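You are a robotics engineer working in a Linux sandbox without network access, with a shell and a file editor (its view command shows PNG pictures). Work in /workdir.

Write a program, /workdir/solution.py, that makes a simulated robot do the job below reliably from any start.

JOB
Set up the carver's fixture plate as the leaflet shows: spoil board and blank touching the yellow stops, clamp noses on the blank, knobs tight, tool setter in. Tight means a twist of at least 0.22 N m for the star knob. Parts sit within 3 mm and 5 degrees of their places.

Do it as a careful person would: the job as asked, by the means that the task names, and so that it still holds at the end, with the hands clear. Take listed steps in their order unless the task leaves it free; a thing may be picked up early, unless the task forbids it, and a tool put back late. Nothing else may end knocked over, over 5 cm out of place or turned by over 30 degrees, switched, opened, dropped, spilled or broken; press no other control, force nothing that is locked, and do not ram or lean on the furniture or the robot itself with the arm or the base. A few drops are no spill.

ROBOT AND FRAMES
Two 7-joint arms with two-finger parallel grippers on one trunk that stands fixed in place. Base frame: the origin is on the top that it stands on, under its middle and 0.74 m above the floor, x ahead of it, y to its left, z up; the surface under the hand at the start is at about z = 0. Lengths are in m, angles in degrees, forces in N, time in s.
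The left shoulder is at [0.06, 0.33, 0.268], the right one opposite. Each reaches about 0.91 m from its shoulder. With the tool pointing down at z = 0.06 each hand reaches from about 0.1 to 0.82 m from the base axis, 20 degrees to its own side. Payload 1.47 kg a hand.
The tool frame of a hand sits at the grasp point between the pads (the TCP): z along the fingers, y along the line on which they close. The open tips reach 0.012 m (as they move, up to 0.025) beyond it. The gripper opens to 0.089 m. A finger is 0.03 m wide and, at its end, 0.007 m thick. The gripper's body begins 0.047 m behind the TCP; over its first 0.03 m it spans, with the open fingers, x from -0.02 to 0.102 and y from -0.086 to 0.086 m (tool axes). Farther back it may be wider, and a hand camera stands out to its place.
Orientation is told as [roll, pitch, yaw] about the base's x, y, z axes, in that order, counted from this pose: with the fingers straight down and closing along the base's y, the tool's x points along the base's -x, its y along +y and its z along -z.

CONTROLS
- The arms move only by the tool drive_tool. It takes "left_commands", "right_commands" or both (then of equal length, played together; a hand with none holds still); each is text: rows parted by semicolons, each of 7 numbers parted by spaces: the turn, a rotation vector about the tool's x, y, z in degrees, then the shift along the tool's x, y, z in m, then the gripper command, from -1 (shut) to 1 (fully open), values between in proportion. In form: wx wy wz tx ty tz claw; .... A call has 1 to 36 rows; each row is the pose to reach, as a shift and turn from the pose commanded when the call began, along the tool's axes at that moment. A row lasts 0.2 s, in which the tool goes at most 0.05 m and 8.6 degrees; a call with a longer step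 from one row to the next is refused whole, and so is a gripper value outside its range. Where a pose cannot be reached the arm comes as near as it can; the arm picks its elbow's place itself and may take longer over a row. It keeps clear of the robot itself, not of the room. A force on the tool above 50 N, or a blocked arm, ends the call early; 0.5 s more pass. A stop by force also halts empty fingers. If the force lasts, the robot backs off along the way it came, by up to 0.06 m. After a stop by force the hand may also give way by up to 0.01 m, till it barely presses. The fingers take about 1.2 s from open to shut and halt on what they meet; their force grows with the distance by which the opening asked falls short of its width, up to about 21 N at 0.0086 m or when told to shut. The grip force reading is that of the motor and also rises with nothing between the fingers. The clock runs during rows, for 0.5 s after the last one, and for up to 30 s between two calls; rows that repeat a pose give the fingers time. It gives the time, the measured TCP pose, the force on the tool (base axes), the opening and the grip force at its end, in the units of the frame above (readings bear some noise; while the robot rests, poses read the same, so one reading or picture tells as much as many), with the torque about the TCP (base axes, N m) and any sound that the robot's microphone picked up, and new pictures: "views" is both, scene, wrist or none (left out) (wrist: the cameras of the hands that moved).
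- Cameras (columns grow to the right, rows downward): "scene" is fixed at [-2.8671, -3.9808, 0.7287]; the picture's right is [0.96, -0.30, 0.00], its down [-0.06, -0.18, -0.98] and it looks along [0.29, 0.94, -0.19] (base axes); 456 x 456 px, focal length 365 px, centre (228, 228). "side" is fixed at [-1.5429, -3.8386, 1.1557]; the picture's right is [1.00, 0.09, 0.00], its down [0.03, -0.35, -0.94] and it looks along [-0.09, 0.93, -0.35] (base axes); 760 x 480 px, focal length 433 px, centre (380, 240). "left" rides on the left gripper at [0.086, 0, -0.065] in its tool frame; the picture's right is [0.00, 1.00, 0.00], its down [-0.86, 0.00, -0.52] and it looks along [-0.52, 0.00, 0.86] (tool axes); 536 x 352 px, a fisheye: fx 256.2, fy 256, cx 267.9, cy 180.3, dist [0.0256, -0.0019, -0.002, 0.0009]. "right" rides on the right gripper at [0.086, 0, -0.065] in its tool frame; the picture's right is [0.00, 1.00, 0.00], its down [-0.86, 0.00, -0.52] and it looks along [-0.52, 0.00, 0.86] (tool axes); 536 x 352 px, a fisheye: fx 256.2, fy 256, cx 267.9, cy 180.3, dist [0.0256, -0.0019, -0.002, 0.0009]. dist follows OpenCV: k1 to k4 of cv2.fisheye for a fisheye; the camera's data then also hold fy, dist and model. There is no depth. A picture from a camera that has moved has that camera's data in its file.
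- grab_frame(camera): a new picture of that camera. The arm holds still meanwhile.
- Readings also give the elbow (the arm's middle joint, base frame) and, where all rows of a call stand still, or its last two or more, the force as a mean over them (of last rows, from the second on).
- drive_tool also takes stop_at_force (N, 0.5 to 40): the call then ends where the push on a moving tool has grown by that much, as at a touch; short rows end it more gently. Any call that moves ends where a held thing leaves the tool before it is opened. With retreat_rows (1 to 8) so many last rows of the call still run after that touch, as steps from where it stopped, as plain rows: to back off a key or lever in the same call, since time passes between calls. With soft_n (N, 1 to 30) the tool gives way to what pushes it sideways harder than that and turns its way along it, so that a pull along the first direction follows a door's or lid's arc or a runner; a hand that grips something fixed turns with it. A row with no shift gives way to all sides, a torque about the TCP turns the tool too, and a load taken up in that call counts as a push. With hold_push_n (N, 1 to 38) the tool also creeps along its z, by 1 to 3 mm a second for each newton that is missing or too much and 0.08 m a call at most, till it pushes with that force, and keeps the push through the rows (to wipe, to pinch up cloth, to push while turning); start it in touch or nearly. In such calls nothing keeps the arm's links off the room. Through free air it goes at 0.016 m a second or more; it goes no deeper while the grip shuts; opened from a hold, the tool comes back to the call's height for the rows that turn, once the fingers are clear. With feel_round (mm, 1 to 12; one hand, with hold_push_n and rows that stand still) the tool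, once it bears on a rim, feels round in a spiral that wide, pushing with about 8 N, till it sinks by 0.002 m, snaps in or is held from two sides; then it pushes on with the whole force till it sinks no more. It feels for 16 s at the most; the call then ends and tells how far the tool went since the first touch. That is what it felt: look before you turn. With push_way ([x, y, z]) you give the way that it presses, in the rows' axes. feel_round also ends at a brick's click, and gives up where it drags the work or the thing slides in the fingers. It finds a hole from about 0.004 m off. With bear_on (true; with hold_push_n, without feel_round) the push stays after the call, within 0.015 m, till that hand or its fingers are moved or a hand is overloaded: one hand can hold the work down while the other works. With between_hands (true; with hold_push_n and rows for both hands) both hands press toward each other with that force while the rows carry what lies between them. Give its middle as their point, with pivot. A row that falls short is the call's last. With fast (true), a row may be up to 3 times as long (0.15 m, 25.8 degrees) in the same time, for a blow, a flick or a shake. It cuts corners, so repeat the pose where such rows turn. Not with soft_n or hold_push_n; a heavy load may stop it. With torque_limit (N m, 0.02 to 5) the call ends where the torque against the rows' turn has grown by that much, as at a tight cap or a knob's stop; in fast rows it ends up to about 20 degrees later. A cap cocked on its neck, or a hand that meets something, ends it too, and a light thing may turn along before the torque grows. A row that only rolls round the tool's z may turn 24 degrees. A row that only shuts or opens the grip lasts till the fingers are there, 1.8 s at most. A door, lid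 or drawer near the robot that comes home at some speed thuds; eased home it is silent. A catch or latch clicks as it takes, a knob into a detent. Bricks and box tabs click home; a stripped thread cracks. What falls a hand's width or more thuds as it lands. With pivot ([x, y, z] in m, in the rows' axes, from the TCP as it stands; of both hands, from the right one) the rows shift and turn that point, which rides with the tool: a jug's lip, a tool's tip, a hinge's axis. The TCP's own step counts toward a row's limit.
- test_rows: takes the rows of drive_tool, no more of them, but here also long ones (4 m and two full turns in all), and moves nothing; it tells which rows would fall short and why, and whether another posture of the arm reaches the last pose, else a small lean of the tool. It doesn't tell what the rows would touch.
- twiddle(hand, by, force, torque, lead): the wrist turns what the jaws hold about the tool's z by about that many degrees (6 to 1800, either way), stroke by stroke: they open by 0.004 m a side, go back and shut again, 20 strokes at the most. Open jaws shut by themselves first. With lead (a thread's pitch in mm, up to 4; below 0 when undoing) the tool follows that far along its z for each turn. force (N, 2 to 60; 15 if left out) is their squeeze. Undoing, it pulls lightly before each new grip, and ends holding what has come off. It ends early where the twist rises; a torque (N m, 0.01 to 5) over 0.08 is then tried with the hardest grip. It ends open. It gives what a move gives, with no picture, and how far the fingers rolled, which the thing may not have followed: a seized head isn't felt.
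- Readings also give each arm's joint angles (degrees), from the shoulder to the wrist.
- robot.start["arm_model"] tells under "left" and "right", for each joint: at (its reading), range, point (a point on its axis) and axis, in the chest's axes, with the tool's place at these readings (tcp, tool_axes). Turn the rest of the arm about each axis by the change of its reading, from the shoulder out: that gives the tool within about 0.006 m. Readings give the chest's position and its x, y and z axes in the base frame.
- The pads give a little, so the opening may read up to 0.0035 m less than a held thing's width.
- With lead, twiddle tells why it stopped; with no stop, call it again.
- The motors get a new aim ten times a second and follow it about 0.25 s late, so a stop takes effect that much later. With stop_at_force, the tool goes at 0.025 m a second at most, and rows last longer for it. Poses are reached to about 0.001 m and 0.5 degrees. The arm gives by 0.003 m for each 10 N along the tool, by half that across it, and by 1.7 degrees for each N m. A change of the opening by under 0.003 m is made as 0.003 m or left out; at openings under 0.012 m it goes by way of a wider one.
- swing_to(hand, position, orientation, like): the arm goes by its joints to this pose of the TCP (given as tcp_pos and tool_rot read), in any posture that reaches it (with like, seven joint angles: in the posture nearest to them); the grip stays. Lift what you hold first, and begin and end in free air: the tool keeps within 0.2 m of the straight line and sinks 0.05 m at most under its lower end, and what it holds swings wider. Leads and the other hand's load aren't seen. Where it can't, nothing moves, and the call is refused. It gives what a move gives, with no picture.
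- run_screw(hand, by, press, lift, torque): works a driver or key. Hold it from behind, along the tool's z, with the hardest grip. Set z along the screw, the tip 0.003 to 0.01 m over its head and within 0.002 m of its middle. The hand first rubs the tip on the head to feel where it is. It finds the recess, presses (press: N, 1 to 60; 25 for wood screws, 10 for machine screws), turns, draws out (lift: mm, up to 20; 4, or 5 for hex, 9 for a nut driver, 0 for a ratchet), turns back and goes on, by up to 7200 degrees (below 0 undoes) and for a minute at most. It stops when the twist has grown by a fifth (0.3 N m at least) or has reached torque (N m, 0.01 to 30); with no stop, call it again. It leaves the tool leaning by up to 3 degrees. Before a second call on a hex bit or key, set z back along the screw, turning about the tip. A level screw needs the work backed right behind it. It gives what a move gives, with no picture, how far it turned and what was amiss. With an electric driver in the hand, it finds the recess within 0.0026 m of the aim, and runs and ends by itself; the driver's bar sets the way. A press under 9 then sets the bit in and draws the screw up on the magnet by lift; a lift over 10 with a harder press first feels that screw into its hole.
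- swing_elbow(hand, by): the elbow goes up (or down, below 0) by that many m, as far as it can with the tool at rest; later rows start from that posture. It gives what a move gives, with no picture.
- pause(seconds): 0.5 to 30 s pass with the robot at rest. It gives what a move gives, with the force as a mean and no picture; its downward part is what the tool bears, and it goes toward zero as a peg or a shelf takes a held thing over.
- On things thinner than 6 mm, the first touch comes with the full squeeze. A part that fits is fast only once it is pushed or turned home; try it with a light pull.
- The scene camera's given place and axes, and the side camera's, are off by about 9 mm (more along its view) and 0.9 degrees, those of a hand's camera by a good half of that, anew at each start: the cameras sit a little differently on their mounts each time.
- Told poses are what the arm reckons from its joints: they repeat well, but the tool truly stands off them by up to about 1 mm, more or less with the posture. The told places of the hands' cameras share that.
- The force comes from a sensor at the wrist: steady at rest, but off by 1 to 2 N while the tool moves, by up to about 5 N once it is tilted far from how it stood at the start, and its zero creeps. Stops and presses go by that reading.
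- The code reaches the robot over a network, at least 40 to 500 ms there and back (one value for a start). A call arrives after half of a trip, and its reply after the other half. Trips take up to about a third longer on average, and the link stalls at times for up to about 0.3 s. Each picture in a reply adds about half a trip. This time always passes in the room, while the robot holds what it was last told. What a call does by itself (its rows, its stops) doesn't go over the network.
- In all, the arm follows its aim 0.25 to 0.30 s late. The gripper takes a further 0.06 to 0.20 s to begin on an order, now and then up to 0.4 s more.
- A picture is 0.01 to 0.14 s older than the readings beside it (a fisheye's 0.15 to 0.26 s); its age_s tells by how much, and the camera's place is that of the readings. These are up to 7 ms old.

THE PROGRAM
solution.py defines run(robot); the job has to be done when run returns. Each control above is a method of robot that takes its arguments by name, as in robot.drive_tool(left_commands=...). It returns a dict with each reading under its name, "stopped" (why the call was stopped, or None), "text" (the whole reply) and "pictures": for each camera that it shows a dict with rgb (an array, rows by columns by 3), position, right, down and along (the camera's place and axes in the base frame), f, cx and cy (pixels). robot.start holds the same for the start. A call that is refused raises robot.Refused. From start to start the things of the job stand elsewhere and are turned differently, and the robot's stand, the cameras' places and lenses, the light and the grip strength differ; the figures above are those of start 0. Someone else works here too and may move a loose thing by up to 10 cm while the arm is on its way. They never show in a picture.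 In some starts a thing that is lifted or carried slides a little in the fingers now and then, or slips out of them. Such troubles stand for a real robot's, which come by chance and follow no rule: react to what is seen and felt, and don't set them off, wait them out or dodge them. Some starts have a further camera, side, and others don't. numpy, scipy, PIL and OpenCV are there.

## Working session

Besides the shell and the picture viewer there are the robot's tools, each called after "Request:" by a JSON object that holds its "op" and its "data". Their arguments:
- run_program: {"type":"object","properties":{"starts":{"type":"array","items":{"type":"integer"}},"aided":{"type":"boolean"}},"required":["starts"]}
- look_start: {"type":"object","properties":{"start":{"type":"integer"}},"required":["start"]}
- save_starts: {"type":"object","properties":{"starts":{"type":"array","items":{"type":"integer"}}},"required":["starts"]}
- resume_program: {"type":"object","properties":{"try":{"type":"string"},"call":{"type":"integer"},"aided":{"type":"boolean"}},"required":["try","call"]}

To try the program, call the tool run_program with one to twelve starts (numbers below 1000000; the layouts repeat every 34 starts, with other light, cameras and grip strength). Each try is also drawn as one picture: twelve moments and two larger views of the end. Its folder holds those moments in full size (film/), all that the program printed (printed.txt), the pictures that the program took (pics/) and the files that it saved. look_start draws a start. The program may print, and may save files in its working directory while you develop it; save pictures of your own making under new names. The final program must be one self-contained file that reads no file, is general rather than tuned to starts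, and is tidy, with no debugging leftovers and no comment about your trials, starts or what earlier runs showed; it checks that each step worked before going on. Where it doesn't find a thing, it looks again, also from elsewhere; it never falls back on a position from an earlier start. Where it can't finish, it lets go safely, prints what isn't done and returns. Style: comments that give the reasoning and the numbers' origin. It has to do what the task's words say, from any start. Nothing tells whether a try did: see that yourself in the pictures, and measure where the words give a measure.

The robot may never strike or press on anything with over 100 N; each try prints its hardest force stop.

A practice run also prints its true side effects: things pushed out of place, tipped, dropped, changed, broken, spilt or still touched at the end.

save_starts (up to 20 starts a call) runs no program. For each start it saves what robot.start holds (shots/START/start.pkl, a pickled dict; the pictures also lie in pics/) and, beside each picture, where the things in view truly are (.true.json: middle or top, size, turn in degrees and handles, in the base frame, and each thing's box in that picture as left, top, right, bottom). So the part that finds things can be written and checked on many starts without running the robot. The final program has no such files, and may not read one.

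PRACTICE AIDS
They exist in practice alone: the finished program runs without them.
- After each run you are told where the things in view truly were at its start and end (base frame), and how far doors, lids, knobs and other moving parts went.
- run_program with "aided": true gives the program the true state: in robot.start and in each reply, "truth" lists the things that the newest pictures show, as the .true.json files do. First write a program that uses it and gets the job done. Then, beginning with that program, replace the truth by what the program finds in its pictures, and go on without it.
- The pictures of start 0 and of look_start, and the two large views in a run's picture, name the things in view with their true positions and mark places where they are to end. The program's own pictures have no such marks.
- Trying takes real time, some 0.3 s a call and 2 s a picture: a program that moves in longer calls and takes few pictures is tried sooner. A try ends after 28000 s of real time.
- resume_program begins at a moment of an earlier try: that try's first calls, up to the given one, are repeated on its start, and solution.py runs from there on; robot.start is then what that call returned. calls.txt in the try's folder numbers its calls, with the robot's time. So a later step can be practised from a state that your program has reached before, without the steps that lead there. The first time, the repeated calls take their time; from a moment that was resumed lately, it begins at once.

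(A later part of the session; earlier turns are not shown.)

```bash
cd /workdir && ls && wc -l solution.py && cat build.sh && ls -d tries/* 2>/dev/null | tail -5
```

```text
__pycache__
a1.txt
a2.txt
ba.pkl
ba.py
ba2.py
base.py
build.sh
cam.py
carve.py
carve_left.pkl
carve_right.pkl
cases
cl.py
col.py
dims.py
e1.py
e2.py
e3.py
e4.py
e5.py
e6.py
e7.py
ed.py
fin.py
kin.py
knobs.pkl
lay.py
lib.py
m6.py
mk_resume.py
mont.py
mp.py
pics
pv.py
rp.py
runs
shots
solution.py
src
start0
t1.py
t10.py
t11.py
t12.py
t13.py
t14.py
t15.py
t16.py
t17.py
t18.py
t19.py
t2.py
t20.py
t21.py
t22.py
t23.py
t24.py
t25.py
t26.py
t27.py
t28.py
t29.py
t3.py
t30.py
t31.py
t32.py
t33.py
t34.py
t35.py
t36.py
t37.py
t38.py
t39.py
t4.py
t40.py
t41.py
t42.py
t43.py
t44.py
t45.py
t46.py
t47.py
t48.py
t49.py
t5.py
t50.py
t51.py
t52.py
t53.py
t54.py
t55.py
t56.py
t57.py
t58.py
t59.py
t6.py
t60.py
t61.py
t62.py
t63.py
t64.py
t65.py
t66.py
t67.py
t68.py
t69.py
t7.py
t70.py
t71.py
t72.py
t73.py
t74.py
t8.py
t9.py
tr.py
v
x_boards.py
x_drag.py
x_drop.py
x_guard.py
x_links.py
x_push.py
x_resume.py
x_survey.py
x_swing.py
xl.pkl
2300 solution.py
#!/bin/bash
# ./build.sh [final | experiment.py]
cd /workdir
join() { for f in "$@"; do cat $f; echo; echo; done | sed -e :a -e '/^\n*$/{$d;N;ba' -e '}'; }
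if [ "$1" = final ]; then join src/[a-z]_*.py | grep -v "^ *dev(" > solution.py; else join src/[a-z]_*.py $1 src/dev.py > solution.py; fi
python3 -m py_compile solution.py && wc -l solution.py
```

```bash
cd /workdir && sed -n 1,520p solution.py
```

```text
"""Set up the carver's fixture plate in the leaflet's order.

Stops, spoil board, blank, heel posts, clamps, knobs and tool setter are found with the hand
cameras by fitting their outlines, carried by whichever arm has room, and seated by touch.
Lengths are in m and angles in degrees unless a name says otherwise; poses are 4 x 4 matrices.
"""
import collections
import copy
import functools
import itertools

import cv2
import numpy as np
from numpy.linalg import inv, norm
from scipy.ndimage import maximum_filter1d
from scipy.optimize import least_squares
from scipy.sparse.csgraph import dijkstra
from scipy.spatial import ConvexHull
from scipy.spatial.distance import cdist
from scipy.spatial.transform import Rotation

# ------------------------------------------------------------------------------------ geometry

X, Y, Z = np.eye(3)


class Trouble(Exception):
    """A step did not work out; the message says why."""


def pose(rotation=np.eye(3), position=(0, 0, 0)):
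    T = np.eye(4)
    T[:3, :3], T[:3, 3] = rotation, position
    return T


def shift(position):
    return pose(position=position)


def turn(axis, degrees):
    return pose(Rotation.from_rotvec(np.multiply(axis, degrees), degrees=True).as_matrix())


def apply(T, points):
    return np.asarray(points) @ T[:3, :3].T + T[:3, 3]


def unit(v):
    return v / (norm(v, axis=-1, keepdims=True) + 1e-12)


def angle(u, v):
    return np.degrees(np.arccos(np.clip(unit(u) @ unit(v), -1, 1)))


def rotation_between(A, B):
    """Rotation vector (radians, base axes) that takes pose A's axes to pose B's."""
    return Rotation.from_matrix(B[:3, :3] @ A[:3, :3].T).as_rotvec()


def blend(A, B, share):
    R = Rotation.from_rotvec(share * rotation_between(A, B)).as_matrix() @ A[:3, :3]
    return pose(R, A[:3, 3] + share * (B[:3, 3] - A[:3, 3]))


def ramp(value, low, high):
    return np.clip((value - low) / (high - low), 0, 1)


def disc(radius):
    return cv2.getStructuringElement(cv2.MORPH_ELLIPSE, (2 * radius + 1,) * 2)


def lathe(*profile):
    """Corners of a convex turned body, from (radius, height) pairs."""
    a = np.radians(np.arange(0, 360, 15))
    return np.vstack([np.c_[r * np.cos(a), r * np.sin(a), np.full(len(a), z)] for r, z in profile])


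def box(low, high):
    return np.array(list(itertools.product(*zip(low, high))))


def slab(length, width, height):
    return box((-length / 2, -width / 2, 0), (length / 2, width / 2, height))


def beyond(corners, points):
    """How far points lie outside a convex body as seen from above, below zero inside."""
    sides = ConvexHull(corners[:, :2]).equations
    return (points[..., :2] @ sides[:, :2].T + sides[:, 2]).max(-1)


def skin(pieces, spacing=0.004):
    """Points that cover the surfaces of convex pieces, for clearance checks."""
    points = []
    for piece in pieces:
        for a, b, c in piece[ConvexHull(piece).simplices]:
            n = int(max(norm(b - a), norm(c - a), norm(c - b)) / spacing) + 1
            i, j = np.triu_indices(n + 1)
            points.append(a + np.outer(i / n, b - a) + np.outer((j - i) / n, c - a))
    points = np.vstack(points)
    return points[np.unique(np.round(points / spacing * 1.3), axis=0, return_index=True)[1]]


# ------------------------------------------------------------------------------- the kit's parts
# All sizes are those of the kit, measured from close views with a calibrated hand camera.
# A part's frame has its origin in the middle of its underside and z up as it is fitted.

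class Shape:
    """A kind of part.

    pieces: convex bodies in its colour; marks: bodies in another colour, each with the side from which it hides the pieces;
    rests: (turn, yaws, rarity) for each way it can lie on a level top;
    pinches: (closing axis, width, point to hold, how far the tips may pass below that point);
    spin: the turn about z after which it looks the same again;
    reversed: the turn that stands the pieces on their heads in the same place, which only the marks give away.
    """

    def __init__(self, name, pieces, rests, pinches=(), spin=360, marks=(), count=1):
        self.name, self.pieces, self.rests, self.pinches = name, pieces, rests, pinches
        self.spin, self.marks, self.count, self.kind = spin, marks, count, self
        self.corners = np.vstack(list(pieces) + [corners for corners, _ in marks])
        self.height = self.corners[:, 2].max()
        self.middle = Z * self.height / 2
        self.radius = norm(self.corners - self.middle, axis=1).max()
        self.skin = skin(pieces)
        self.reversed = shift((pieces[0][:, 2].min() + pieces[0][:, 2].max()) * Z) @ UPSIDE_DOWN

    def looking(self, pieces):
        """The same kind of part with another outline."""
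        other = copy.copy(self)
        other.pieces, other.marks = pieces, ()
        return other

    def lowest(self, T):
        return apply(T, self.corners)[:, 2].min()

    def resting(self, turned, xy, level):
        """The pose with the given turn, its middle over xy and its lowest point on level."""
        return shift([*(np.asarray(xy[:2]) - apply(turned, self.middle)[:2]), level - self.lowest(turned)]) @ turned


UPRIGHT, UPSIDE_DOWN, ON_SIDE, ON_END = np.eye(4), turn(X, 180), turn(X, 90), turn(Y, -90)
ROUND = 15
ROUND_RESTS = [(UPRIGHT, [0], 0), (ON_END, range(0, 360, 20), 0.03), (UPSIDE_DOWN, [0], 0.1)]
FLAT_RESTS = [(UPRIGHT, range(0, 180, 10), 0)]
SPIGOT = 0.013


def pin_shape(name, radius, height):
    """The tips end 6 mm above the head's shoulder, and so above the plate; lying, it can also be held endwise."""
    pieces = [lathe((0.0033, 0), (0.0045, 0.002), (0.0045, SPIGOT)), lathe((radius, SPIGOT), (radius, height))]
    pinches = [(Y, 2 * radius, 0.029 * Z, 0.01), (Z, height, height / 2 * Z, 0.006)]
    return Shape(name, pieces, ROUND_RESTS, pinches, ROUND, count=3)


def board_shape(name, thickness):
    """Held 25 mm off the middle, the fingers come down between the studs and the stops."""
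    pinches = [(Y, 0.056, np.array([x, 0, thickness / 2]), 0.003) for x in (0, -0.025, 0.025, -0.05, 0.05, -0.075, 0.075)]
    return Shape(name, [slab(0.18, 0.056, thickness)], FLAT_RESTS, pinches, 180)


STOP = pin_shape("yellow stop", 0.008, 0.036)
POST = pin_shape("red heel post", 0.011, 0.041)
SPOIL = board_shape("spoil board", 0.010)
BLANK = board_shape("blank", 0.018)
BLOCK = Shape("post block", [slab(0.17, 0.096, 0.02)], FLAT_RESTS)

# The clamp's x points to its bevelled nose; the hole lies off the middle, toward the nose.
CLAMP_HOLE = np.array([0.009, 0, 0])
CLAMP = Shape(
    "strap clamp",
    [np.array([(x, y, z) for y in (-0.012, 0.012)
               for x, z in ((0.041, 0), (0.041, 0.003), (0.028, 0.01), (-0.041, 0.01), (-0.041, 0))])],
    [(UPRIGHT, range(0, 360, 12), 0), (ON_END, range(0, 360, 30), 0.1),
     (ON_SIDE, range(0, 360, 12), 0.2), (inv(ON_SIDE), range(0, 360, 12), 0.2)],
    [(axis, width, np.array([x, 0, 0.005]), 0.003) for x in (0.009, -0.008, 0.021, -0.028) for axis, width in ((Y, 0.024), (Z, 0.01))]
    + [(X, 0.082, 0.005 * Z, 0.004)],
    marks=[(lathe((0.0045, 0.01)) + CLAMP_HOLE, Z), (lathe((0.0045, 0)) + CLAMP_HOLE, -Z)], count=3)

# Six lobes round a core, on a brass hub. The first lobe lies on x, so pads along y meet two each.
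# Toppled, it stands on one lobe or two, or leans at 52 degrees on two and the hub.
KNOB = Shape(
    "star knob",
    [lathe((0.0145, 0.011), (0.0145, 0.023))]
    + [apply(turn(Z, a), lathe((0.005, 0.011), (0.005, 0.023))[::2] + 0.0125 * X) for a in range(0, 360, 60)],
    [(UPRIGHT, range(0, 60, 15), 0), (UPSIDE_DOWN, range(0, 60, 15), 0.1)]
    + [(toppled, range(0, 360, 20), 0.1) for toppled in (ON_END, ON_SIDE, turn(X, 52))],
    [(Y, 0.032, 0.017 * Z, 0.008), (Z, 0.023, 0.0115 * Z, 0.008)], 60,
    [(lathe((0.008, 0), (0.008, 0.011)), 0 * Z)], count=3)

SETTER = Shape("tool setter", [lathe((0.016, 0), (0.016, 0.027))],
               [(UPRIGHT, [0], 0), (ON_END, range(0, 360, 20), 0.1), (UPSIDE_DOWN, [0], 0.1)],
               [(Y, 0.032, 0.02 * Z, 0.007)], ROUND, [(lathe((0.0095, 0.027), (0.0095, 0.031)), Z)])

PINS, BOARDS, WOODS = (STOP, POST), (SPOIL, BLANK), (SPOIL, BLANK, BLOCK)
COLOURS = [(STOP,), (POST,), WOODS, (CLAMP,), (KNOB,), (SETTER,)]
SHAPES = sum(COLOURS, ())

# The plate's frame has its origin on the top face, under the blank's middle, with x toward the
# leaflet and y toward the end stop, as the leaflet's view from above has it.
PLATE_TOP = 0.018
PLATE_BODY = box((-0.11, -0.145, -PLATE_TOP), (0.11, 0.145, 0))
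STOP_HOLES = [(0, 0.0982), (0.0362, 0.05), (0.0362, -0.05)]
# A pin can shift this far off its hole's axis before it bears on the wall.
PLAY = 0.0008
POST_HOLES = [(0.088, 0), (-0.088, 0.048), (-0.088, -0.048)]
POCKET, POCKET_DEPTH = (0.07, -0.108), 0.008
SUNK = {STOP: SPIGOT, POST: SPIGOT, SETTER: POCKET_DEPTH}
STACK = SPOIL.height + BLANK.height
STUDS = [(0.05, 0), (-0.05, 0.048), (-0.05, -0.048)]
STUD_HEIGHT = 0.045
STUD_BODIES = [lathe((0.004, 0), (0.004, STUD_HEIGHT)) + (*xy, 0) for xy in STUDS]
PLAIN_HOLES = [(0.088, 0.1), (0.088, 0.05), (0.088, -0.05), (-0.04, 0.125), (-0.04, -0.125),
               (-0.088, 0.1), (-0.088, 0), (-0.088, -0.1)]
# Circles to sight on: (middle, outer radius, the part whose colour it has).
DARK = "dark hole"
RINGS = ([(xy, 0.012, STOP) for xy in STOP_HOLES] + [(xy, 0.012, POST) for xy in POST_HOLES]
         + [(POCKET, 0.0233, SETTER)])
CIRCLES = RINGS + [(xy, 0.0049, DARK) for xy in PLAIN_HOLES]

# The leaflet leans back on a stand, at 60 degrees; its frame has its origin in the middle of its foot.
LEAFLET_BODY = np.array([(x, y, z) for y in (-0.21, 0.21) for x, z in ((0, 0), (0.15, 0.265), (0.193, 0))])
LEAFLET_FACES = np.vstack([np.unique(ConvexHull(LEAFLET_BODY).equations.round(6), axis=0), (0, 0, 1, -0.265)])

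# The robot's fixed parts as balls (x, y, z, radius): the mast's foot and bracket, its pole, which
# leans back by 1 in 4, and its head; then the column under a shoulder, from the shoulder's foot.
MAST = np.array([(0, 0, 0.02, 0.055), (0, 0, 0.07, 0.045), (0.04, 0, 0.1, 0.037), (-0.05, 0, 0.1, 0.04)]
                + [(0.03 - z / 4, 0, z, 0.025) for z in np.arange(0.13, 0.77, 0.03)] + [(-0.16, 0, 0.82, 0.07)])
COLUMN = np.array([(0, 0, 0.01, 0.068)] + [(0, 0, z, 0.057) for z in np.arange(0.05, 0.24, 0.045)])
COLUMN_BODIES = [lathe((0.066, 0), (0.066, 0.014)), lathe((0.052, 0), (0.052, 0.3))]

# ------------------------------------------------------------------------------------- the hand

FULL_OPENING = 0.089
FINGER_WIDTH = 0.03
PAD_HALF_WIDTH = FINGER_WIDTH / 2 + 0.001
NO_LOAD = np.zeros((0, 3))
# The tool's axes at zero roll, pitch and yaw, and the camera's nominal mount, both as specified.
TOOL_DOWN = pose(np.diag([-1.0, 1, -1]))
CAMERA_MOUNT = pose(np.array([Y, unit(np.array([-0.856, 0, -0.517])), unit(np.array([-0.517, 0, 0.856]))]).T,
                    (0.086, 0, -0.065))


def tip_reach(opening):
    """How far the tips stand beyond the TCP: they swing on links of 55 mm (from touching a top)."""
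    return np.sqrt(0.055 ** 2 - ((opening - 0.017) / 2) ** 2) - 0.0296


def hand_boxes(opening):
    """The gripper as (low, high) boxes in its tool frame, sized from the other hand's pictures."""
    w, tip = opening / 2, tip_reach(opening)
    finger = [((-PAD_HALF_WIDTH, w, tip - 0.04), (PAD_HALF_WIDTH, w + 0.007, tip)),
              ((-0.009, w, tip - 0.042), (0.009, w + 0.0135, tip - 0.007)),
              ((-0.015, w - 0.004, tip - 0.058), (0.015, w + 0.025, tip - 0.04)),
              ((-0.015, 0.02, tip - 0.1), (0.015, min(w + 0.05, 0.087), tip - 0.058))]
    mirrored = [((a[0], -b[1], a[2]), (b[0], -a[1], b[2])) for a, b in finger]
    body = [((-0.024, -0.054, -0.08), (0.034, 0.054, -0.047)),
            ((-0.036, -0.054, -0.17), (0.038, 0.054, -0.08)),
            ((-0.057, -0.02, -0.125), (-0.03, 0.02, -0.078)),
            ((0.035, -0.01, -0.127), (0.08, 0.01, -0.088)),
            ((0.074, -0.016, -0.1), (0.11, 0.016, -0.062)),
            ((-0.046, -0.046, -0.29), (0.046, 0.046, -0.17))]
    return np.array(finger + mirrored + body)


def hand_corners(opening):
    return np.vstack([box(low, high) for low, high in hand_boxes(opening)])


@functools.cache
def hand_skin(*openings):
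    """Points all over the hand, with its fingers at each of the openings."""
    fingers = [box(*size) for opening in openings for size in hand_boxes(opening)[:8]]
    return np.vstack([skin(fingers, 0.004), skin([box(*size) for size in hand_boxes(0)[8:]], 0.009),
                      *(hand_corners(opening) for opening in openings)])


@functools.cache
def hand_shell(opening):
    """A coarser skin, for keeping the hand off the walls and the leaflet."""
    return np.vstack([skin([box(*size) for size in hand_boxes(opening)[:-1]], 0.025), hand_corners(opening)[:-8]])


def tool_pose(position, yaw, pitch=0):
    return shift(position) @ turn(Z, yaw) @ turn(Y, pitch) @ TOOL_DOWN




# --------------------------------------------------------------------------------------- seeing

ANY = "any colour"


def sample(image, uv):
    uv = uv.astype(np.float32)
    flat = uv.reshape(len(uv), -1, 2)
    out = cv2.remap(image, flat[..., 0], flat[..., 1], cv2.INTER_LINEAR, borderMode=cv2.BORDER_REPLICATE)
    return out.reshape(uv.shape[:-1] + image.shape[2:])


def chroma(rgb):
    """Log ratios red/green and green/blue, which shade leaves alone, and log brightness."""
    log = np.log(cv2.GaussianBlur(rgb.astype(np.float32), (0, 0), 0.8) + 3)
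    return log[..., 0] - log[..., 1], log[..., 1] - log[..., 2], log[..., 1]


def bench_tint(rgb):
    """The bench's colour ratios in a wide view, which cancel the camera's colour cast.

    Nearly all of such a view is grey or the yellower bench, so the two are split on green/blue.
    """
    a, b, light = chroma(rgb)
    pale = (abs(a - 0.1) < 0.3) & (abs(b - 0.12) < 0.33) & (light > np.log(60))
    a, b = a[pale], b[pale]
    split = np.percentile(b, [5, 95]).mean()
    for _ in range(6):
        split = (np.median(b[b > split]) + np.median(b[b <= split])) / 2
    return np.median(a[b > split]), np.median(b[b > split])


class View:
    """A hand camera's picture, with the pose of the tool that it rode on.

    The images derived from it take 12 MB, so only those in use are kept; copies of a view share them.
    """

    def __init__(self, picture, side, tool, mount, tint):
        self.rgb = np.asarray(picture["rgb"])
        self.focal = np.array([picture["f"], picture.get("fy", picture["f"])])
        self.centre = np.array([picture["cx"], picture["cy"]])
        self.dist = np.asarray(picture["dist"])
        self.side, self.tool, self.tint = side, tool, tint
        self.set_mount(mount)
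        # The lens draws a circle of about 280 px; outside it the picture is black.
        v, u = np.indices(self.rgb.shape[:2])
        self.clear = np.hypot(u - self.centre[0], v - self.centre[1]) < 1.03 * self.focal[0]
        self.clear[:2] = self.clear[-2:] = self.clear[:, :2] = self.clear[:, -2:] = False
        self.on_bench = self.clear.copy()
        self.painted = {}

    def __hash__(self):
        return id(self.rgb)

    def __eq__(self, other):
        return self.rgb is other.rgb

    @functools.lru_cache(4)
    def colours(self):
        """The two colour ratios against the bench's, and the brightness."""
        a, b, light = chroma(self.rgb)
        return a - self.tint[0], b - self.tint[1], light

    @functools.lru_cache(4)
    def linear(self):
        """Blur mixes light linearly, so edges are located in gamma-free values."""
        return cv2.GaussianBlur((self.rgb.astype(np.float32) / 255) ** 2.2, (0, 0), 0.5)

    def set_mount(self, mount):
        self.T = self.tool @ mount
        self.eye = self.T[:3, 3]

    def local(self, points):
        return (np.asarray(points) - self.eye) @ self.T[:3, :3]

    def lens(self, local):
        r = np.hypot(local[..., 0], local[..., 1]) + 1e-12
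        theta = np.minimum(np.arctan2(r, local[..., 2]), 1.6)
        bent = theta * np.polyval([*self.dist[::-1], 1], theta ** 2)
        return self.centre + self.focal * local[..., :2] * (bent / r)[..., None]

    def project(self, points):
        return self.lens(self.local(points))

    def ground(self, uv, level):
        """Where the rays through pixels meet a level plane; rays that miss it end far away."""
        d = (np.asarray(uv) - self.centre) / self.focal
        bent = theta = norm(d, axis=-1, keepdims=True) + 1e-12
        for _ in range(4):
            theta = bent / np.polyval([*self.dist[::-1], 1], theta ** 2)
        ray = np.concatenate([d / bent * np.sin(theta), np.cos(theta)], -1) @ self.T[:3, :3].T
        return self.eye + ray * (level - self.eye[2]) / np.minimum(ray[..., 2:], -1e-3)

    def at(self, mask, uv):
        """A mask's values at pixels, False outside the picture."""
        u, v = np.round(uv[..., 0]).astype(int), np.round(uv[..., 1]).astype(int)
        inside = (u >= 0) & (u < mask.shape[1]) & (v >= 0) & (v < mask.shape[0])
        return inside & mask[v * inside, u * inside]

    def cover(self, bodies, grow=0):
        """The pixels that convex bodies (corners in the base frame) cover."""
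        mask = np.zeros(self.clear.shape, np.uint8)
        for corners in bodies:
            local = self.local(corners)
            if local[:, 2].max() < 0.005:
                continue
            local[:, 2] = np.maximum(local[:, 2], 0.005)
            rim = local[cv2.convexHull((local[:, :2] / local[:, 2:]).astype(np.float32), returnPoints=False)[:, 0]]
            # Straight edges bend in a fisheye, so each is drawn in pieces.
            t = np.linspace(0, 1, 2 + 60 // len(rim), endpoint=False)[:, None]
            rim = (rim[:, None] * (1 - t) + np.roll(rim, -1, 0)[:, None] * t).reshape(-1, 3)
            cv2.fillPoly(mask, [np.round(self.lens(rim) * 8).astype(np.int32)], 1, shift=3)
        return cv2.dilate(mask, disc(grow)) > 0

    @functools.lru_cache(12)
    def mask(self, shape):
        """How much each pixel looks like the shape's colour, from 0 to 1.

        The limits lie between the parts' typical ratios against the bench: yellow (0.2, 1.4),
        red (1.3, -0.1), blue (-0.6, -0.8), green (-0.85, 0.35), wood (0.2, 0.1), any grey
        (-0.1, -0.25). They lean toward grey because glare pales the colours.
        """
        a, b, _ = self.colours()
        if shape.kind is STOP:
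            return ramp(b - 0.6 * np.maximum(a, 0), 0.3, 0.55) * ramp(a, -0.35, -0.2) * ramp(a, 0.7, 0.5)
        if shape.kind is POST:
            return ramp(a - 0.8 * b, 0.35, 0.6) * ramp(a, 0.22, 0.38)
        if shape.kind is CLAMP:
            return ramp(-a - b, 0.55, 0.8) * ramp(-b, 0.33, 0.45)
        if shape.kind is SETTER:
            return ramp(b - a, 0.08, 0.28) * ramp(-a, 0.1, 0.24)
        if shape.kind is KNOB:
            return self.knob_mask()
        return ramp(a - 0.25 * b, 0.05, 0.11) * ramp(a, 0.5, 0.38) * ramp(b, 0.55, 0.42)

    def knob_mask(self):
        """A knob is colourless and darker than what lies round it; in glare only a little darker.

        Its sides take the bench's tint, but are 1.7 darker (log units) where shadows are 1.1 at most.
        Toppled, it shows its hub, as yellow as a stop; the star is taken to go on behind that.
        """
        a, b, light = self.colours()
        small = cv2.resize(light, None, fx=0.25, fy=0.25, interpolation=cv2.INTER_AREA)
        around = cv2.morphologyEx(small, cv2.MORPH_CLOSE, np.ones((25, 25), np.uint8))
        darker = cv2.resize(around, light.shape[::-1]) - light
        grey = ramp(np.hypot(a + 0.09, b + 0.25), 0.26, 0.16)
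        on_bench = ramp(darker, 0.12, 0.3) * ramp(-b, 0.09, 0.17) * self.on_bench
        side = ramp(darker, 1.15, 1.45) * ramp(np.hypot(a + 0.03, b + 0.08), 0.2, 0.12)
        star = np.maximum(grey * np.maximum(ramp(darker, 0.55, 0.85), on_bench), side)
        closed = cv2.morphologyEx(star, cv2.MORPH_CLOSE, np.ones((41, 41), np.uint8))
        return np.maximum(star, np.minimum(closed, cv2.dilate(self.mask(STOP), disc(3))))

    def wood_kind(self, patch):
        """Against the bench round it, the blank is 0.0 yellower and 0.5 darker (log units),
        the spoil board 0.06 and 0.25, the block 0.19 and 0.05."""
        a, b, light = self.colours()
        around = (cv2.dilate(patch.astype(np.uint8), disc(14)) > 0) & self.clear & (abs(a) < 0.06) & (abs(b) < 0.12)
        tone = np.median(b[patch])
        if around.sum() > 50:
            darker = np.percentile(light[around], 70) - np.median(light[patch])
            tone += 0.08 * (0.38 - darker) - np.median(b[around])
        return BLANK if tone < 0.028 else SPOIL if tone < 0.135 else BLOCK

    def edges(self, shape, uv, normal, search):
        """How far along each outward normal the shape's colour ends (px), and where it does.

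        In place of a shape, DARK asks for the end of a dark patch and ANY for any change of colour.
        """
        steps = np.arange(-search - 3, search + 3.1, 0.5)
        along = uv[:, None] + normal[:, None] * steps[:, None]
        if shape is ANY:
            values = np.dstack([sample(image, along) for image in self.colours()]) * (1, 1, 0.6)
        else:
            values = sample(self.colours()[2], along) / -0.6 if shape is DARK else sample(self.mask(shape), along)
        total = np.cumsum(values, 1)
        k = np.arange(6, len(steps) - 6)
        drop = (total[:, k - 1] - total[:, k - 5] - total[:, k + 4] + total[:, k]) / 4
        if shape is ANY:
            change = norm(drop, axis=2)
            drop = (change == maximum_filter1d(change, 7, axis=1)) * change / (change + 0.08)
        best = (drop - 0.15 * abs(steps[k]) / search).argmax(1)
        offset, found = steps[k][best], drop[np.arange(len(uv)), best] > 0.5
        # The true edge lies where the colour is half way from the inside's to the outside's.
        for _ in range(2):
            across = offset[:, None] + np.linspace(-2.5, 2.5, 11)
            colours = sample(self.linear(), uv[:, None] + normal[:, None] * across[..., None])
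            span = colours[:, :1] - colours[:, -1:]
            share = ((colours - colours[:, -1:]) * span).sum(2) / ((span ** 2).sum(2) + 1e-9)
            share = np.clip(share, 0, 1)
            offset = offset + np.clip(0.5 * (share.sum(1) - 0.5) - 2.5, -1, 1)
        return offset, found

    def outline(self, shape, T):
        """Points (part frame) on the visible outline, their pixels and their outward normals."""
        local = [self.local(apply(T, piece)) for piece in shape.pieces]
        flat = [self.focal * p[:, :2] / np.maximum(p[:, 2:], 0.01) for p in local]
        hulls = [cv2.convexHull(p.astype(np.float32), returnPoints=False)[:, 0] for p in flat]
        rims = [p[hull] for p, hull in zip(flat, hulls)]
        sides = [np.roll(rim, -1, 0) - rim for rim in rims]
        points, ahead = [], []
        for n, (piece, hull) in enumerate(zip(shape.pieces, hulls)):
            ends = np.r_[0, np.cumsum(norm(sides[n], axis=1))]
            spots = np.arange(0.5, ends[-1], max(1.5, ends[-1] / 250))
            i = np.searchsorted(ends, spots) - 1
            t = ((spots - ends[i]) / (ends[i + 1] - ends[i]))[:, None]
            spot, free = rims[n][i] + t * sides[n][i], np.ones(len(i), bool)
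            for m in set(range(len(rims))) - {n}:
                outward = unit(sides[m])[:, ::-1] * (1, -1)
                free &= ((spot[:, None] - rims[m]) * outward).sum(2).max(1) > 0.7
            start, end = piece[hull[i]], piece[np.roll(hull, -1)[i]]
            points.append((start + t * (end - start))[free])
            ahead.append((start + t * (end - start) + 0.0005 * unit(end - start))[free])
        points = np.vstack(points)
        uv = self.project(apply(T, points))
        normal = unit(self.project(apply(T, np.vstack(ahead))) - uv)[:, ::-1] * (1, -1)
        seen = self.at(self.usable(shape), uv)
        return points[seen], uv[seen], normal[seen]

    def usable(self, shape):
        """Pixels that are neither hidden nor painted in the shape's colour."""
        return self.clear & ~self.painted[shape.kind] if shape.kind in self.painted else self.clear

    def silhouette(self, shape, T):
        """The shape's own colour as a small 0/1 picture, and that picture's top left pixel."""
        rims = [self.project(apply(T, piece)) for piece in shape.pieces]
        if shape.radius > 0.08:
            rims = [self.project(apply(T, shape.skin[::7]))]
```

Request:
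{"op": "run_program", "data": {"starts": [200,201,202,203,204,205,206,207]}}

```text
start 200: the program ran to its end; ended at 1832 s after 640 calls; force stops 0; side effects: none; picture: runs/035_start200/film.png
truly, at the start (base frame, m): yellow stop middle [0.572, 0.292, 0.018], turned -116.0 degrees; red heel post middle [0.253, 0.332, 0.021], turned -126.0 degrees; blue strap clamp middle [0.479, -0.393, 0.005], turned -51.0 degrees; yellow stop middle [0.289, 0.159, 0.018], turned -55.0 degrees; red heel post middle [0.46, -0.067, 0.021], turned -29.0 degrees; blue strap clamp middle [0.345, -0.218, 0.005], turned 78.0 degrees; yellow stop middle [0.457, 0.01, 0.018], turned 126.0 degrees; red heel post middle [0.538, 0.28, 0.011], turned 92.0 degrees; blue strap clamp middle [0.494, -0.142, 0.005], turned 179.0 degrees; spoil board middle [0.178, 0.187, 0.005], turned -96.0 degrees; thick carving blank middle [0.346, 0.273, 0.009], turned -91.0 degrees; green tool setter middle [0.161, 0.01, 0.016], turned -59.0 degrees; star knob middle [0.497, -0.306, 0.012], turned -25.0 degrees; star knob middle [0.337, -0.31, 0.012], turned -59.0 degrees; star knob middle [0.357, -0.377, 0.012], turned 111.0 degrees; leaflet middle [0.629, -0.02, 0.133], turned -91.0 degrees
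truly, at the end (base frame, m): blue strap clamp middle [0.274, 0.046, 0.051], turned -90.0 degrees; yellow stop middle [0.37, 0.049, 0.023], turned -147.0 degrees; blue strap clamp middle [0.392, -0.001, 0.051], turned 90.0 degrees; yellow stop middle [0.37, -0.052, 0.023], turned 92.0 degrees; red heel post middle [0.245, -0.05, 0.026], turned 53.0 degrees; blue strap clamp middle [0.273, -0.05, 0.051], turned -90.0 degrees; thick carving blank middle [0.334, -0.002, 0.037], turned -90.0 degrees; green tool setter middle [0.403, -0.11, 0.026], turned -33.0 degrees; star knob middle [0.383, -0.002, 0.067], turned 105.0 degrees; star knob middle [0.283, 0.046, 0.067], turned 46.0 degrees; star knob middle [0.283, -0.05, 0.067], turned 101.0 degrees
red heel post: the right arm was stopped on its way: stopped (right hand): the held thing left the tool; the commanded pose is now the measured one.
strap clamp: the fingers did not close on it.
strap clamp: the fingers did not close on it.
star knob: it did not come up with the hand.
tool setter: it does not go in.
The fixture is set up.

start 201: the program ran to its end; ended at 1350 s after 488 calls; force stops 0; side effects: none; picture: runs/035_start201/film.png
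truly, at the start (base frame, m): yellow stop middle [0.619, 0.386, 0.018], turned -58.0 degrees; red heel post middle [0.441, 0.355, 0.021], turned 79.0 degrees; blue strap clamp middle [0.155, 0.237, 0.005], turned -180.0 degrees; yellow stop middle [0.62, 0.476, 0.018], turned -62.0 degrees; red heel post middle [0.546, 0.442, 0.011], turned -86.0 degrees; blue strap clamp middle [0.103, -0.003, 0.005], turned 75.0 degrees; yellow stop middle [0.612, 0.521, 0.018], turned 117.0 degrees; red heel post middle [0.377, 0.355, 0.021], turned -14.0 degrees; blue strap clamp middle [0.428, -0.183, 0.005], turned 134.0 degrees; spoil board middle [0.154, 0.464, 0.005], turned -102.0 degrees; thick carving blank middle [0.315, 0.491, 0.009], turned -70.0 degrees; green tool setter middle [0.315, -0.028, 0.016], turned 66.0 degrees; star knob middle [0.141, -0.098, 0.012], turned 133.0 degrees; star knob middle [0.404, -0.004, 0.012], turned -114.0 degrees; star knob middle [0.196, -0.016, 0.012], turned 49.0 degrees; leaflet middle [0.602, 0.141, 0.133], turned -93.0 degrees
truly, at the end (base frame, m): yellow stop middle [0.37, 0.148, 0.023], turned -168.0 degrees; red heel post middle [0.421, 0.198, 0.026], turned -19.0 degrees; blue strap clamp middle [0.392, 0.198, 0.051], turned 90.0 degrees; yellow stop middle [0.37, 0.248, 0.023], turned 163.0 degrees; red heel post middle [0.245, 0.15, 0.026], turned 110.0 degrees; blue strap clamp middle [0.274, 0.149, 0.051], turned -90.0 degrees; red heel post middle [0.245, 0.246, 0.026], turned -41.0 degrees; blue strap clamp middle [0.274, 0.246, 0.051], turned -90.0 degrees; spoil board middle [0.334, 0.199, 0.023], turned 90.0 degrees; thick carving blank middle [0.334, 0.198, 0.037], turned -90.0 degrees; green tool setter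 middle [0.404, 0.09, 0.026], turned 118.0 degrees; star knob middle [0.283, 0.246, 0.067], turned -77.0 degrees; star knob middle [0.283, 0.15, 0.067], turned 13.0 degrees; star knob middle [0.383, 0.198, 0.067], turned -150.0 degrees
spoil board: there is no room to set it down as it is held.
spoil board: it keeps sliding in the fingers.
The fixture is set up.

start 202: the program ran to its end; ended at 1483 s after 482 calls; force stops 0; side effects: none; picture: runs/035_start202/film.png
truly, at the start (base frame, m): yellow stop middle [0.229, 0.551, 0.018], turned 10.0 degrees; red heel post middle [0.532, 0.613, 0.021], turned 158.0 degrees; blue strap clamp middle [0.224, -0.289, 0.005], turned -13.0 degrees; yellow stop middle [0.178, 0.544, 0.018], turned 7.0 degrees; red heel post middle [0.48, 0.365, 0.011], turned -2.0 degrees; blue strap clamp middle [0.099, -0.102, 0.005], turned -61.0 degrees; yellow stop middle [0.569, 0.538, 0.018], turned -57.0 degrees; red heel post middle [0.177, 0.329, 0.011], turned -100.0 degrees; blue strap clamp middle [0.412, -0.023, 0.005], turned 9.0 degrees; spoil board middle [0.184, 0.464, 0.005], turned -179.0 degrees; thick carving blank middle [0.333, 0.463, 0.009], turned -95.0 degrees; green tool setter middle [0.252, -0.092, 0.016], turned -50.0 degrees; star knob middle [0.097, 0.191, 0.012], turned 43.0 degrees; star knob middle [0.179, 0.092, 0.012], turned 74.0 degrees; star knob middle [0.317, -0.115, 0.012], turned 75.0 degrees; leaflet middle [0.622, 0.168, 0.133], turned -90.0 degrees
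truly, at the end (base frame, m): yellow stop middle [0.37, 0.248, 0.023], turned -75.0 degrees; red heel post middle [0.421, 0.199, 0.026], turned 111.0 degrees; blue strap clamp middle [0.275, 0.246, 0.051], turned -90.0 degrees; yellow stop middle [0.37, 0.149, 0.023], turned -79.0 degrees; red heel post middle [0.245, 0.246, 0.026], turned 124.0 degrees; blue strap clamp middle [0.275, 0.15, 0.051], turned -90.0 degrees; red heel post middle [0.245, 0.15, 0.026], turned -156.0 degrees; blue strap clamp middle [0.392, 0.199, 0.051], turned 89.0 degrees; spoil board middle [0.334, 0.199, 0.023], turned -90.0 degrees; thick carving blank middle [0.334, 0.199, 0.037], turned 90.0 degrees; green tool setter middle [0.404, 0.09, 0.026], turned -32.0 degrees; star knob middle [0.283, 0.15, 0.067], turned 176.0 degrees; star knob middle [0.383, 0.198, 0.067], turned -121.0 degrees; star knob middle [0.283, 0.246, 0.067], turned -137.0 degrees
The fixture is set up.

start 203: the program ran to its end; ended at 1381 s after 456 calls; force stops 0; side effects: none; picture: runs/035_start203/film.png
truly, at the start (base frame, m): yellow stop middle [0.563, 0.42, 0.018], turned 31.0 degrees; red heel post middle [0.321, 0.536, 0.021], turned 82.0 degrees; blue strap clamp middle [0.201, -0.126, 0.005], turned -1.0 degrees; yellow stop middle [0.536, 0.365, 0.008], turned -94.0 degrees; red heel post middle [0.365, 0.517, 0.021], turned -172.0 degrees; blue strap clamp middle [0.17, -0.02, 0.005], turned 127.0 degrees; yellow stop middle [0.498, 0.247, 0.018], turned -126.0 degrees; red heel post middle [0.259, 0.306, 0.021], turned -90.0 degrees; blue strap clamp middle [0.161, 0.158, 0.005], turned 164.0 degrees; spoil board middle [0.206, 0.403, 0.005], turned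 170.0 degrees; thick carving blank middle [0.349, 0.398, 0.009], turned -92.0 degrees; green tool setter middle [0.356, -0.135, 0.016], turned -84.0 degrees; star knob middle [0.2, -0.269, 0.012], turned 4.0 degrees; star knob middle [0.486, 0.165, 0.012], turned 73.0 degrees; star knob middle [0.282, -0.103, 0.012], turned -34.0 degrees; drilled post block middle [0.457, 0.382, 0.01], turned -93.0 degrees
truly, at the end (base frame, m): red heel post middle [0.245, 0.146, 0.026], turned -32.0 degrees; blue strap clamp middle [0.273, 0.051, 0.051], turned -90.0 degrees; yellow stop middle [0.37, 0.048, 0.023], turned 94.0 degrees; red heel post middle [0.421, 0.098, 0.026], turned 161.0 degrees; blue strap clamp middle [0.274, 0.147, 0.051], turned -90.0 degrees; yellow stop middle [0.37, 0.148, 0.023], turned -146.0 degrees; red heel post middle [0.245, 0.05, 0.026], turned -100.0 degrees; blue strap clamp middle [0.393, 0.099, 0.051], turned 90.0 degrees; spoil board middle [0.334, 0.099, 0.023], turned -90.0 degrees; thick carving blank middle [0.334, 0.098, 0.037], turned 90.0 degrees; green tool setter middle [0.403, -0.01, 0.026], turned -98.0 degrees; star knob middle [0.283, 0.146, 0.067], turned 163.0 degrees; star knob middle [0.283, 0.05, 0.067], turned 115.0 degrees; star knob middle [0.383, 0.098, 0.067], turned 60.0 degrees
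tool setter: the fingers did not close on it.
The fixture is set up.

start 204: the program ran to its end; ended at 1543 s after 591 calls; force stops 0; side effects: none; picture: runs/035_start204/film.png
truly, at the start (base frame, m): yellow stop middle [0.533, 0.228, 0.008], turned -79.0 degrees; red heel post middle [0.614, 0.264, 0.021], turned 148.0 degrees; blue strap clamp middle [0.474, -0.451, 0.005], turned -41.0 degrees; yellow stop middle [0.325, 0.307, 0.018], turned 171.0 degrees; red heel post middle [0.186, -0.003, 0.011], turned 91.0 degrees; blue strap clamp middle [0.34, -0.363, 0.005], turned 128.0 degrees; yellow stop middle [0.629, 0.112, 0.018], turned 94.0 degrees; red heel post middle [0.445, 0.329, 0.021], turned 36.0 degrees; blue strap clamp middle [0.16, -0.243, 0.005], turned 8.0 degrees; spoil board middle [0.095, 0.149, 0.005], turned 168.0 degrees; thick carving blank middle [0.346, 0.154, 0.009], turned -84.0 degrees; green tool setter middle [0.168, -0.48, 0.016], turned 41.0 degrees; star knob middle [0.363, -0.462, 0.012], turned 110.0 degrees; star knob middle [0.417, -0.549, 0.012], turned 112.0 degrees; star knob middle [0.175, -0.375, 0.012], turned -22.0 degrees; leaflet middle [0.581, -0.148, 0.133], turned -91.0 degrees
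truly, at the end (base frame, m): yellow stop middle [0.37, -0.152, 0.023], turned -38.0 degrees; red heel post middle [0.421, -0.102, 0.026], turned 38.0 degrees; blue strap clamp middle [0.274, -0.149, 0.051], turned -91.0 degrees; yellow stop middle [0.333, -0.003, 0.023], turned 78.0 degrees; red heel post middle [0.245, -0.15, 0.026], turned -65.0 degrees; blue strap clamp middle [0.274, -0.054, 0.051], turned -91.0 degrees; yellow stop middle [0.37, -0.051, 0.023], turned -56.0 degrees; red heel post middle [0.245, -0.054, 0.026], turned -92.0 degrees; blue strap clamp middle [0.393, -0.102, 0.051], turned 90.0 degrees; spoil board middle [0.334, -0.101, 0.023], turned -90.0 degrees; thick carving blank middle [0.334, -0.102, 0.037], turned -90.0 degrees; green tool setter middle [0.403, -0.21, 0.026], turned 148.0 degrees; star knob middle [0.283, -0.054, 0.067], turned -45.0 degrees; star knob middle [0.383, -0.102, 0.067], turned -58.0 degrees; star knob middle [0.283, -0.15, 0.067], turned 98.0 degrees
yellow stop: it does not go in.
yellow stop: the fingers did not close on it.
The fixture is set up.

start 205: the program ran to its end; ended at 1309 s after 446 calls; force stops 0; side effects: none; picture: runs/035_start205/film.png
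truly, at the start (base frame, m): yellow stop middle [0.196, 0.234, 0.008], turned 89.0 degrees; red heel post middle [0.52, 0.29, 0.021], turned -87.0 degrees; blue strap clamp middle [0.346, -0.371, 0.005], turned -26.0 degrees; yellow stop middle [0.456, 0.158, 0.018], turned -63.0 degrees; red heel post middle [0.081, 0.175, 0.021], turned 96.0 degrees; blue strap clamp middle [0.13, -0.034, 0.005], turned -20.0 degrees; yellow stop middle [0.495, 0.15, 0.018], turned -52.0 degrees; red heel post middle [0.472, 0.003, 0.021], turned -142.0 degrees; blue strap clamp middle [0.448, -0.235, 0.005], turned 148.0 degrees; spoil board middle [0.27, 0.275, 0.005], turned -90.0 degrees; thick carving blank middle [0.355, 0.272, 0.009], turned -92.0 degrees; green tool setter middle [0.517, -0.429, 0.016], turned 91.0 degrees; star knob middle [0.474, -0.079, 0.012], turned 124.0 degrees; star knob middle [0.36, -0.25, 0.012], turned 33.0 degrees; star knob middle [0.161, -0.295, 0.012], turned 38.0 degrees; leaflet middle [0.626, -0.028, 0.133], turned -88.0 degrees
truly, at the end (base frame, m): yellow stop middle [0.37, -0.052, 0.023], turned -11.0 degrees; red heel post middle [0.421, -0.002, 0.026], turned -104.0 degrees; blue strap clamp middle [0.273, -0.049, 0.051], turned -90.0 degrees; yellow stop middle [0.333, 0.097, 0.023], turned -15.0 degrees; red heel post middle [0.245, 0.046, 0.026], turned 167.0 degrees; blue strap clamp middle [0.393, -0.001, 0.051], turned 90.0 degrees; yellow stop middle [0.37, 0.048, 0.023], turned -61.0 degrees; red heel post middle [0.245, -0.049, 0.026], turned 150.0 degrees; blue strap clamp middle [0.274, 0.046, 0.051], turned -90.0 degrees; spoil board middle [0.334, -0.001, 0.023], turned -90.0 degrees; thick carving blank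 middle [0.334, -0.002, 0.037], turned -90.0 degrees; green tool setter middle [0.403, -0.109, 0.026], turned 118.0 degrees; star knob middle [0.283, 0.046, 0.067], turned -151.0 degrees; star knob middle [0.383, -0.002, 0.067], turned 151.0 degrees; star knob middle [0.283, -0.05, 0.067], turned 75.0 degrees
yellow stop: there is no room to set it down as it is held.
The fixture is set up.

start 206: the program ran to its end; ended at 1264 s after 439 calls; force stops 0; side effects: none; picture: runs/035_start206/film.png
truly, at the start (base frame, m): yellow stop middle [0.306, 0.445, 0.018], turned -7.0 degrees; red heel post middle [0.428, 0.669, 0.021], turned 43.0 degrees; blue strap clamp middle [0.397, -0.202, 0.005], turned -23.0 degrees; yellow stop middle [0.451, 0.188, 0.018], turned 10.0 degrees; red heel post middle [0.186, 0.298, 0.021], turned 8.0 degrees; blue strap clamp middle [0.433, -0.036, 0.005], turned -11.0 degrees; yellow stop middle [0.295, 0.356, 0.008], turned 57.0 degrees; red heel post middle [0.465, 0.104, 0.021], turned 45.0 degrees; blue strap clamp middle [0.226, -0.16, 0.005], turned -116.0 degrees; spoil board middle [0.155, 0.507, 0.005], turned -144.0 degrees; thick carving blank middle [0.359, 0.463, 0.009], turned -91.0 degrees; green tool setter middle [0.076, 0.072, 0.016], turned -144.0 degrees; star knob middle [0.229, 0.021, 0.012], turned -157.0 degrees; star knob middle [0.16, 0.179, 0.012], turned 73.0 degrees; star knob middle [0.379, -0.286, 0.012], turned -156.0 degrees; leaflet middle [0.624, 0.091, 0.133], turned -88.0 degrees
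truly, at the end (base frame, m): yellow stop middle [0.333, 0.297, 0.023], turned -47.0 degrees; red heel post middle [0.421, 0.198, 0.026], turned -101.0 degrees; blue strap clamp middle [0.274, 0.15, 0.051], turned -90.0 degrees; yellow stop middle [0.37, 0.248, 0.023], turned 11.0 degrees; red heel post middle [0.245, 0.246, 0.026], turned 16.0 degrees; blue strap clamp middle [0.274, 0.245, 0.051], turned -90.0 degrees; yellow stop middle [0.37, 0.148, 0.023], turned 146.0 degrees; red heel post middle [0.245, 0.15, 0.026], turned 42.0 degrees; blue strap clamp middle [0.393, 0.198, 0.051], turned 90.0 degrees; spoil board middle [0.334, 0.199, 0.023], turned -90.0 degrees; thick carving blank middle [0.334, 0.198, 0.037], turned 90.0 degrees; green tool setter middle [0.403, 0.089, 0.026], turned -170.0 degrees; star knob middle [0.383, 0.198, 0.067], turned -45.0 degrees; star knob middle [0.283, 0.15, 0.067], turned -120.0 degrees; star knob middle [0.283, 0.246, 0.067], turned -16.0 degrees
The fixture is set up.

start 207: the program ran to its end; ended at 1276 s after 427 calls; force stops 0; side effects: none; picture: runs/035_start207/film.png
truly, at the start (base frame, m): yellow stop middle [0.068, 0.175, 0.018], turned -4.0 degrees; red heel post middle [0.523, 0.398, 0.021], turned -47.0 degrees; blue strap clamp middle [0.469, -0.39, 0.005], turned 156.0 degrees; yellow stop middle [0.411, 0.471, 0.018], turned 143.0 degrees; red heel post middle [0.257, 0.355, 0.021], turned 49.0 degrees; blue strap clamp middle [0.37, -0.266, 0.005], turned 118.0 degrees; yellow stop middle [0.201, 0.242, 0.018], turned 28.0 degrees; red heel post middle [0.513, 0.129, 0.021], turned 4.0 degrees; blue strap clamp middle [0.046, -0.144, 0.005], turned -74.0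 degrees; spoil board middle [0.258, 0.257, 0.005], turned -89.0 degrees; thick carving blank middle [0.341, 0.313, 0.009], turned -90.0 degrees; green tool setter middle [0.29, -0.226, 0.016], turned -86.0 degrees; star knob middle [0.334, -0.391, 0.012], turned -2.0 degrees; star knob middle [0.453, -0.258, 0.012], turned 88.0 degrees; star knob middle [0.223, -0.252, 0.012], turned -95.0 degrees; drilled post block middle [0.453, 0.273, 0.01], turned -90.0 degrees
truly, at the end (base frame, m): yellow stop middle [0.37, -0.052, 0.023], turned 23.0 degrees; red heel post middle [0.245, 0.047, 0.026], turned -121.0 degrees; blue strap clamp middle [0.275, -0.05, 0.051], turned -90.0 degrees; yellow stop middle [0.333, 0.097, 0.023], turned -137.0 degrees; red heel post middle [0.421, -0.002, 0.026], turned 26.0 degrees; blue strap clamp middle [0.274, 0.047, 0.051], turned -91.0 degrees; yellow stop middle [0.37, 0.048, 0.023], turned 11.0 degrees; blue strap clamp middle [0.392, -0.002, 0.051], turned 89.0 degrees; spoil board middle [0.334, -0.001, 0.023], turned -90.0 degrees; thick carving blank middle [0.334, -0.002, 0.037], turned -90.0 degrees; green tool setter middle [0.403, -0.11, 0.026], turned -128.0 degrees; star knob middle [0.283, 0.046, 0.067], turned -43.0 degrees; star knob middle [0.283, -0.05, 0.067], turned -108.0 degrees; star knob middle [0.383, -0.002, 0.067], turned 92.0 degrees
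The fixture is set up.
```

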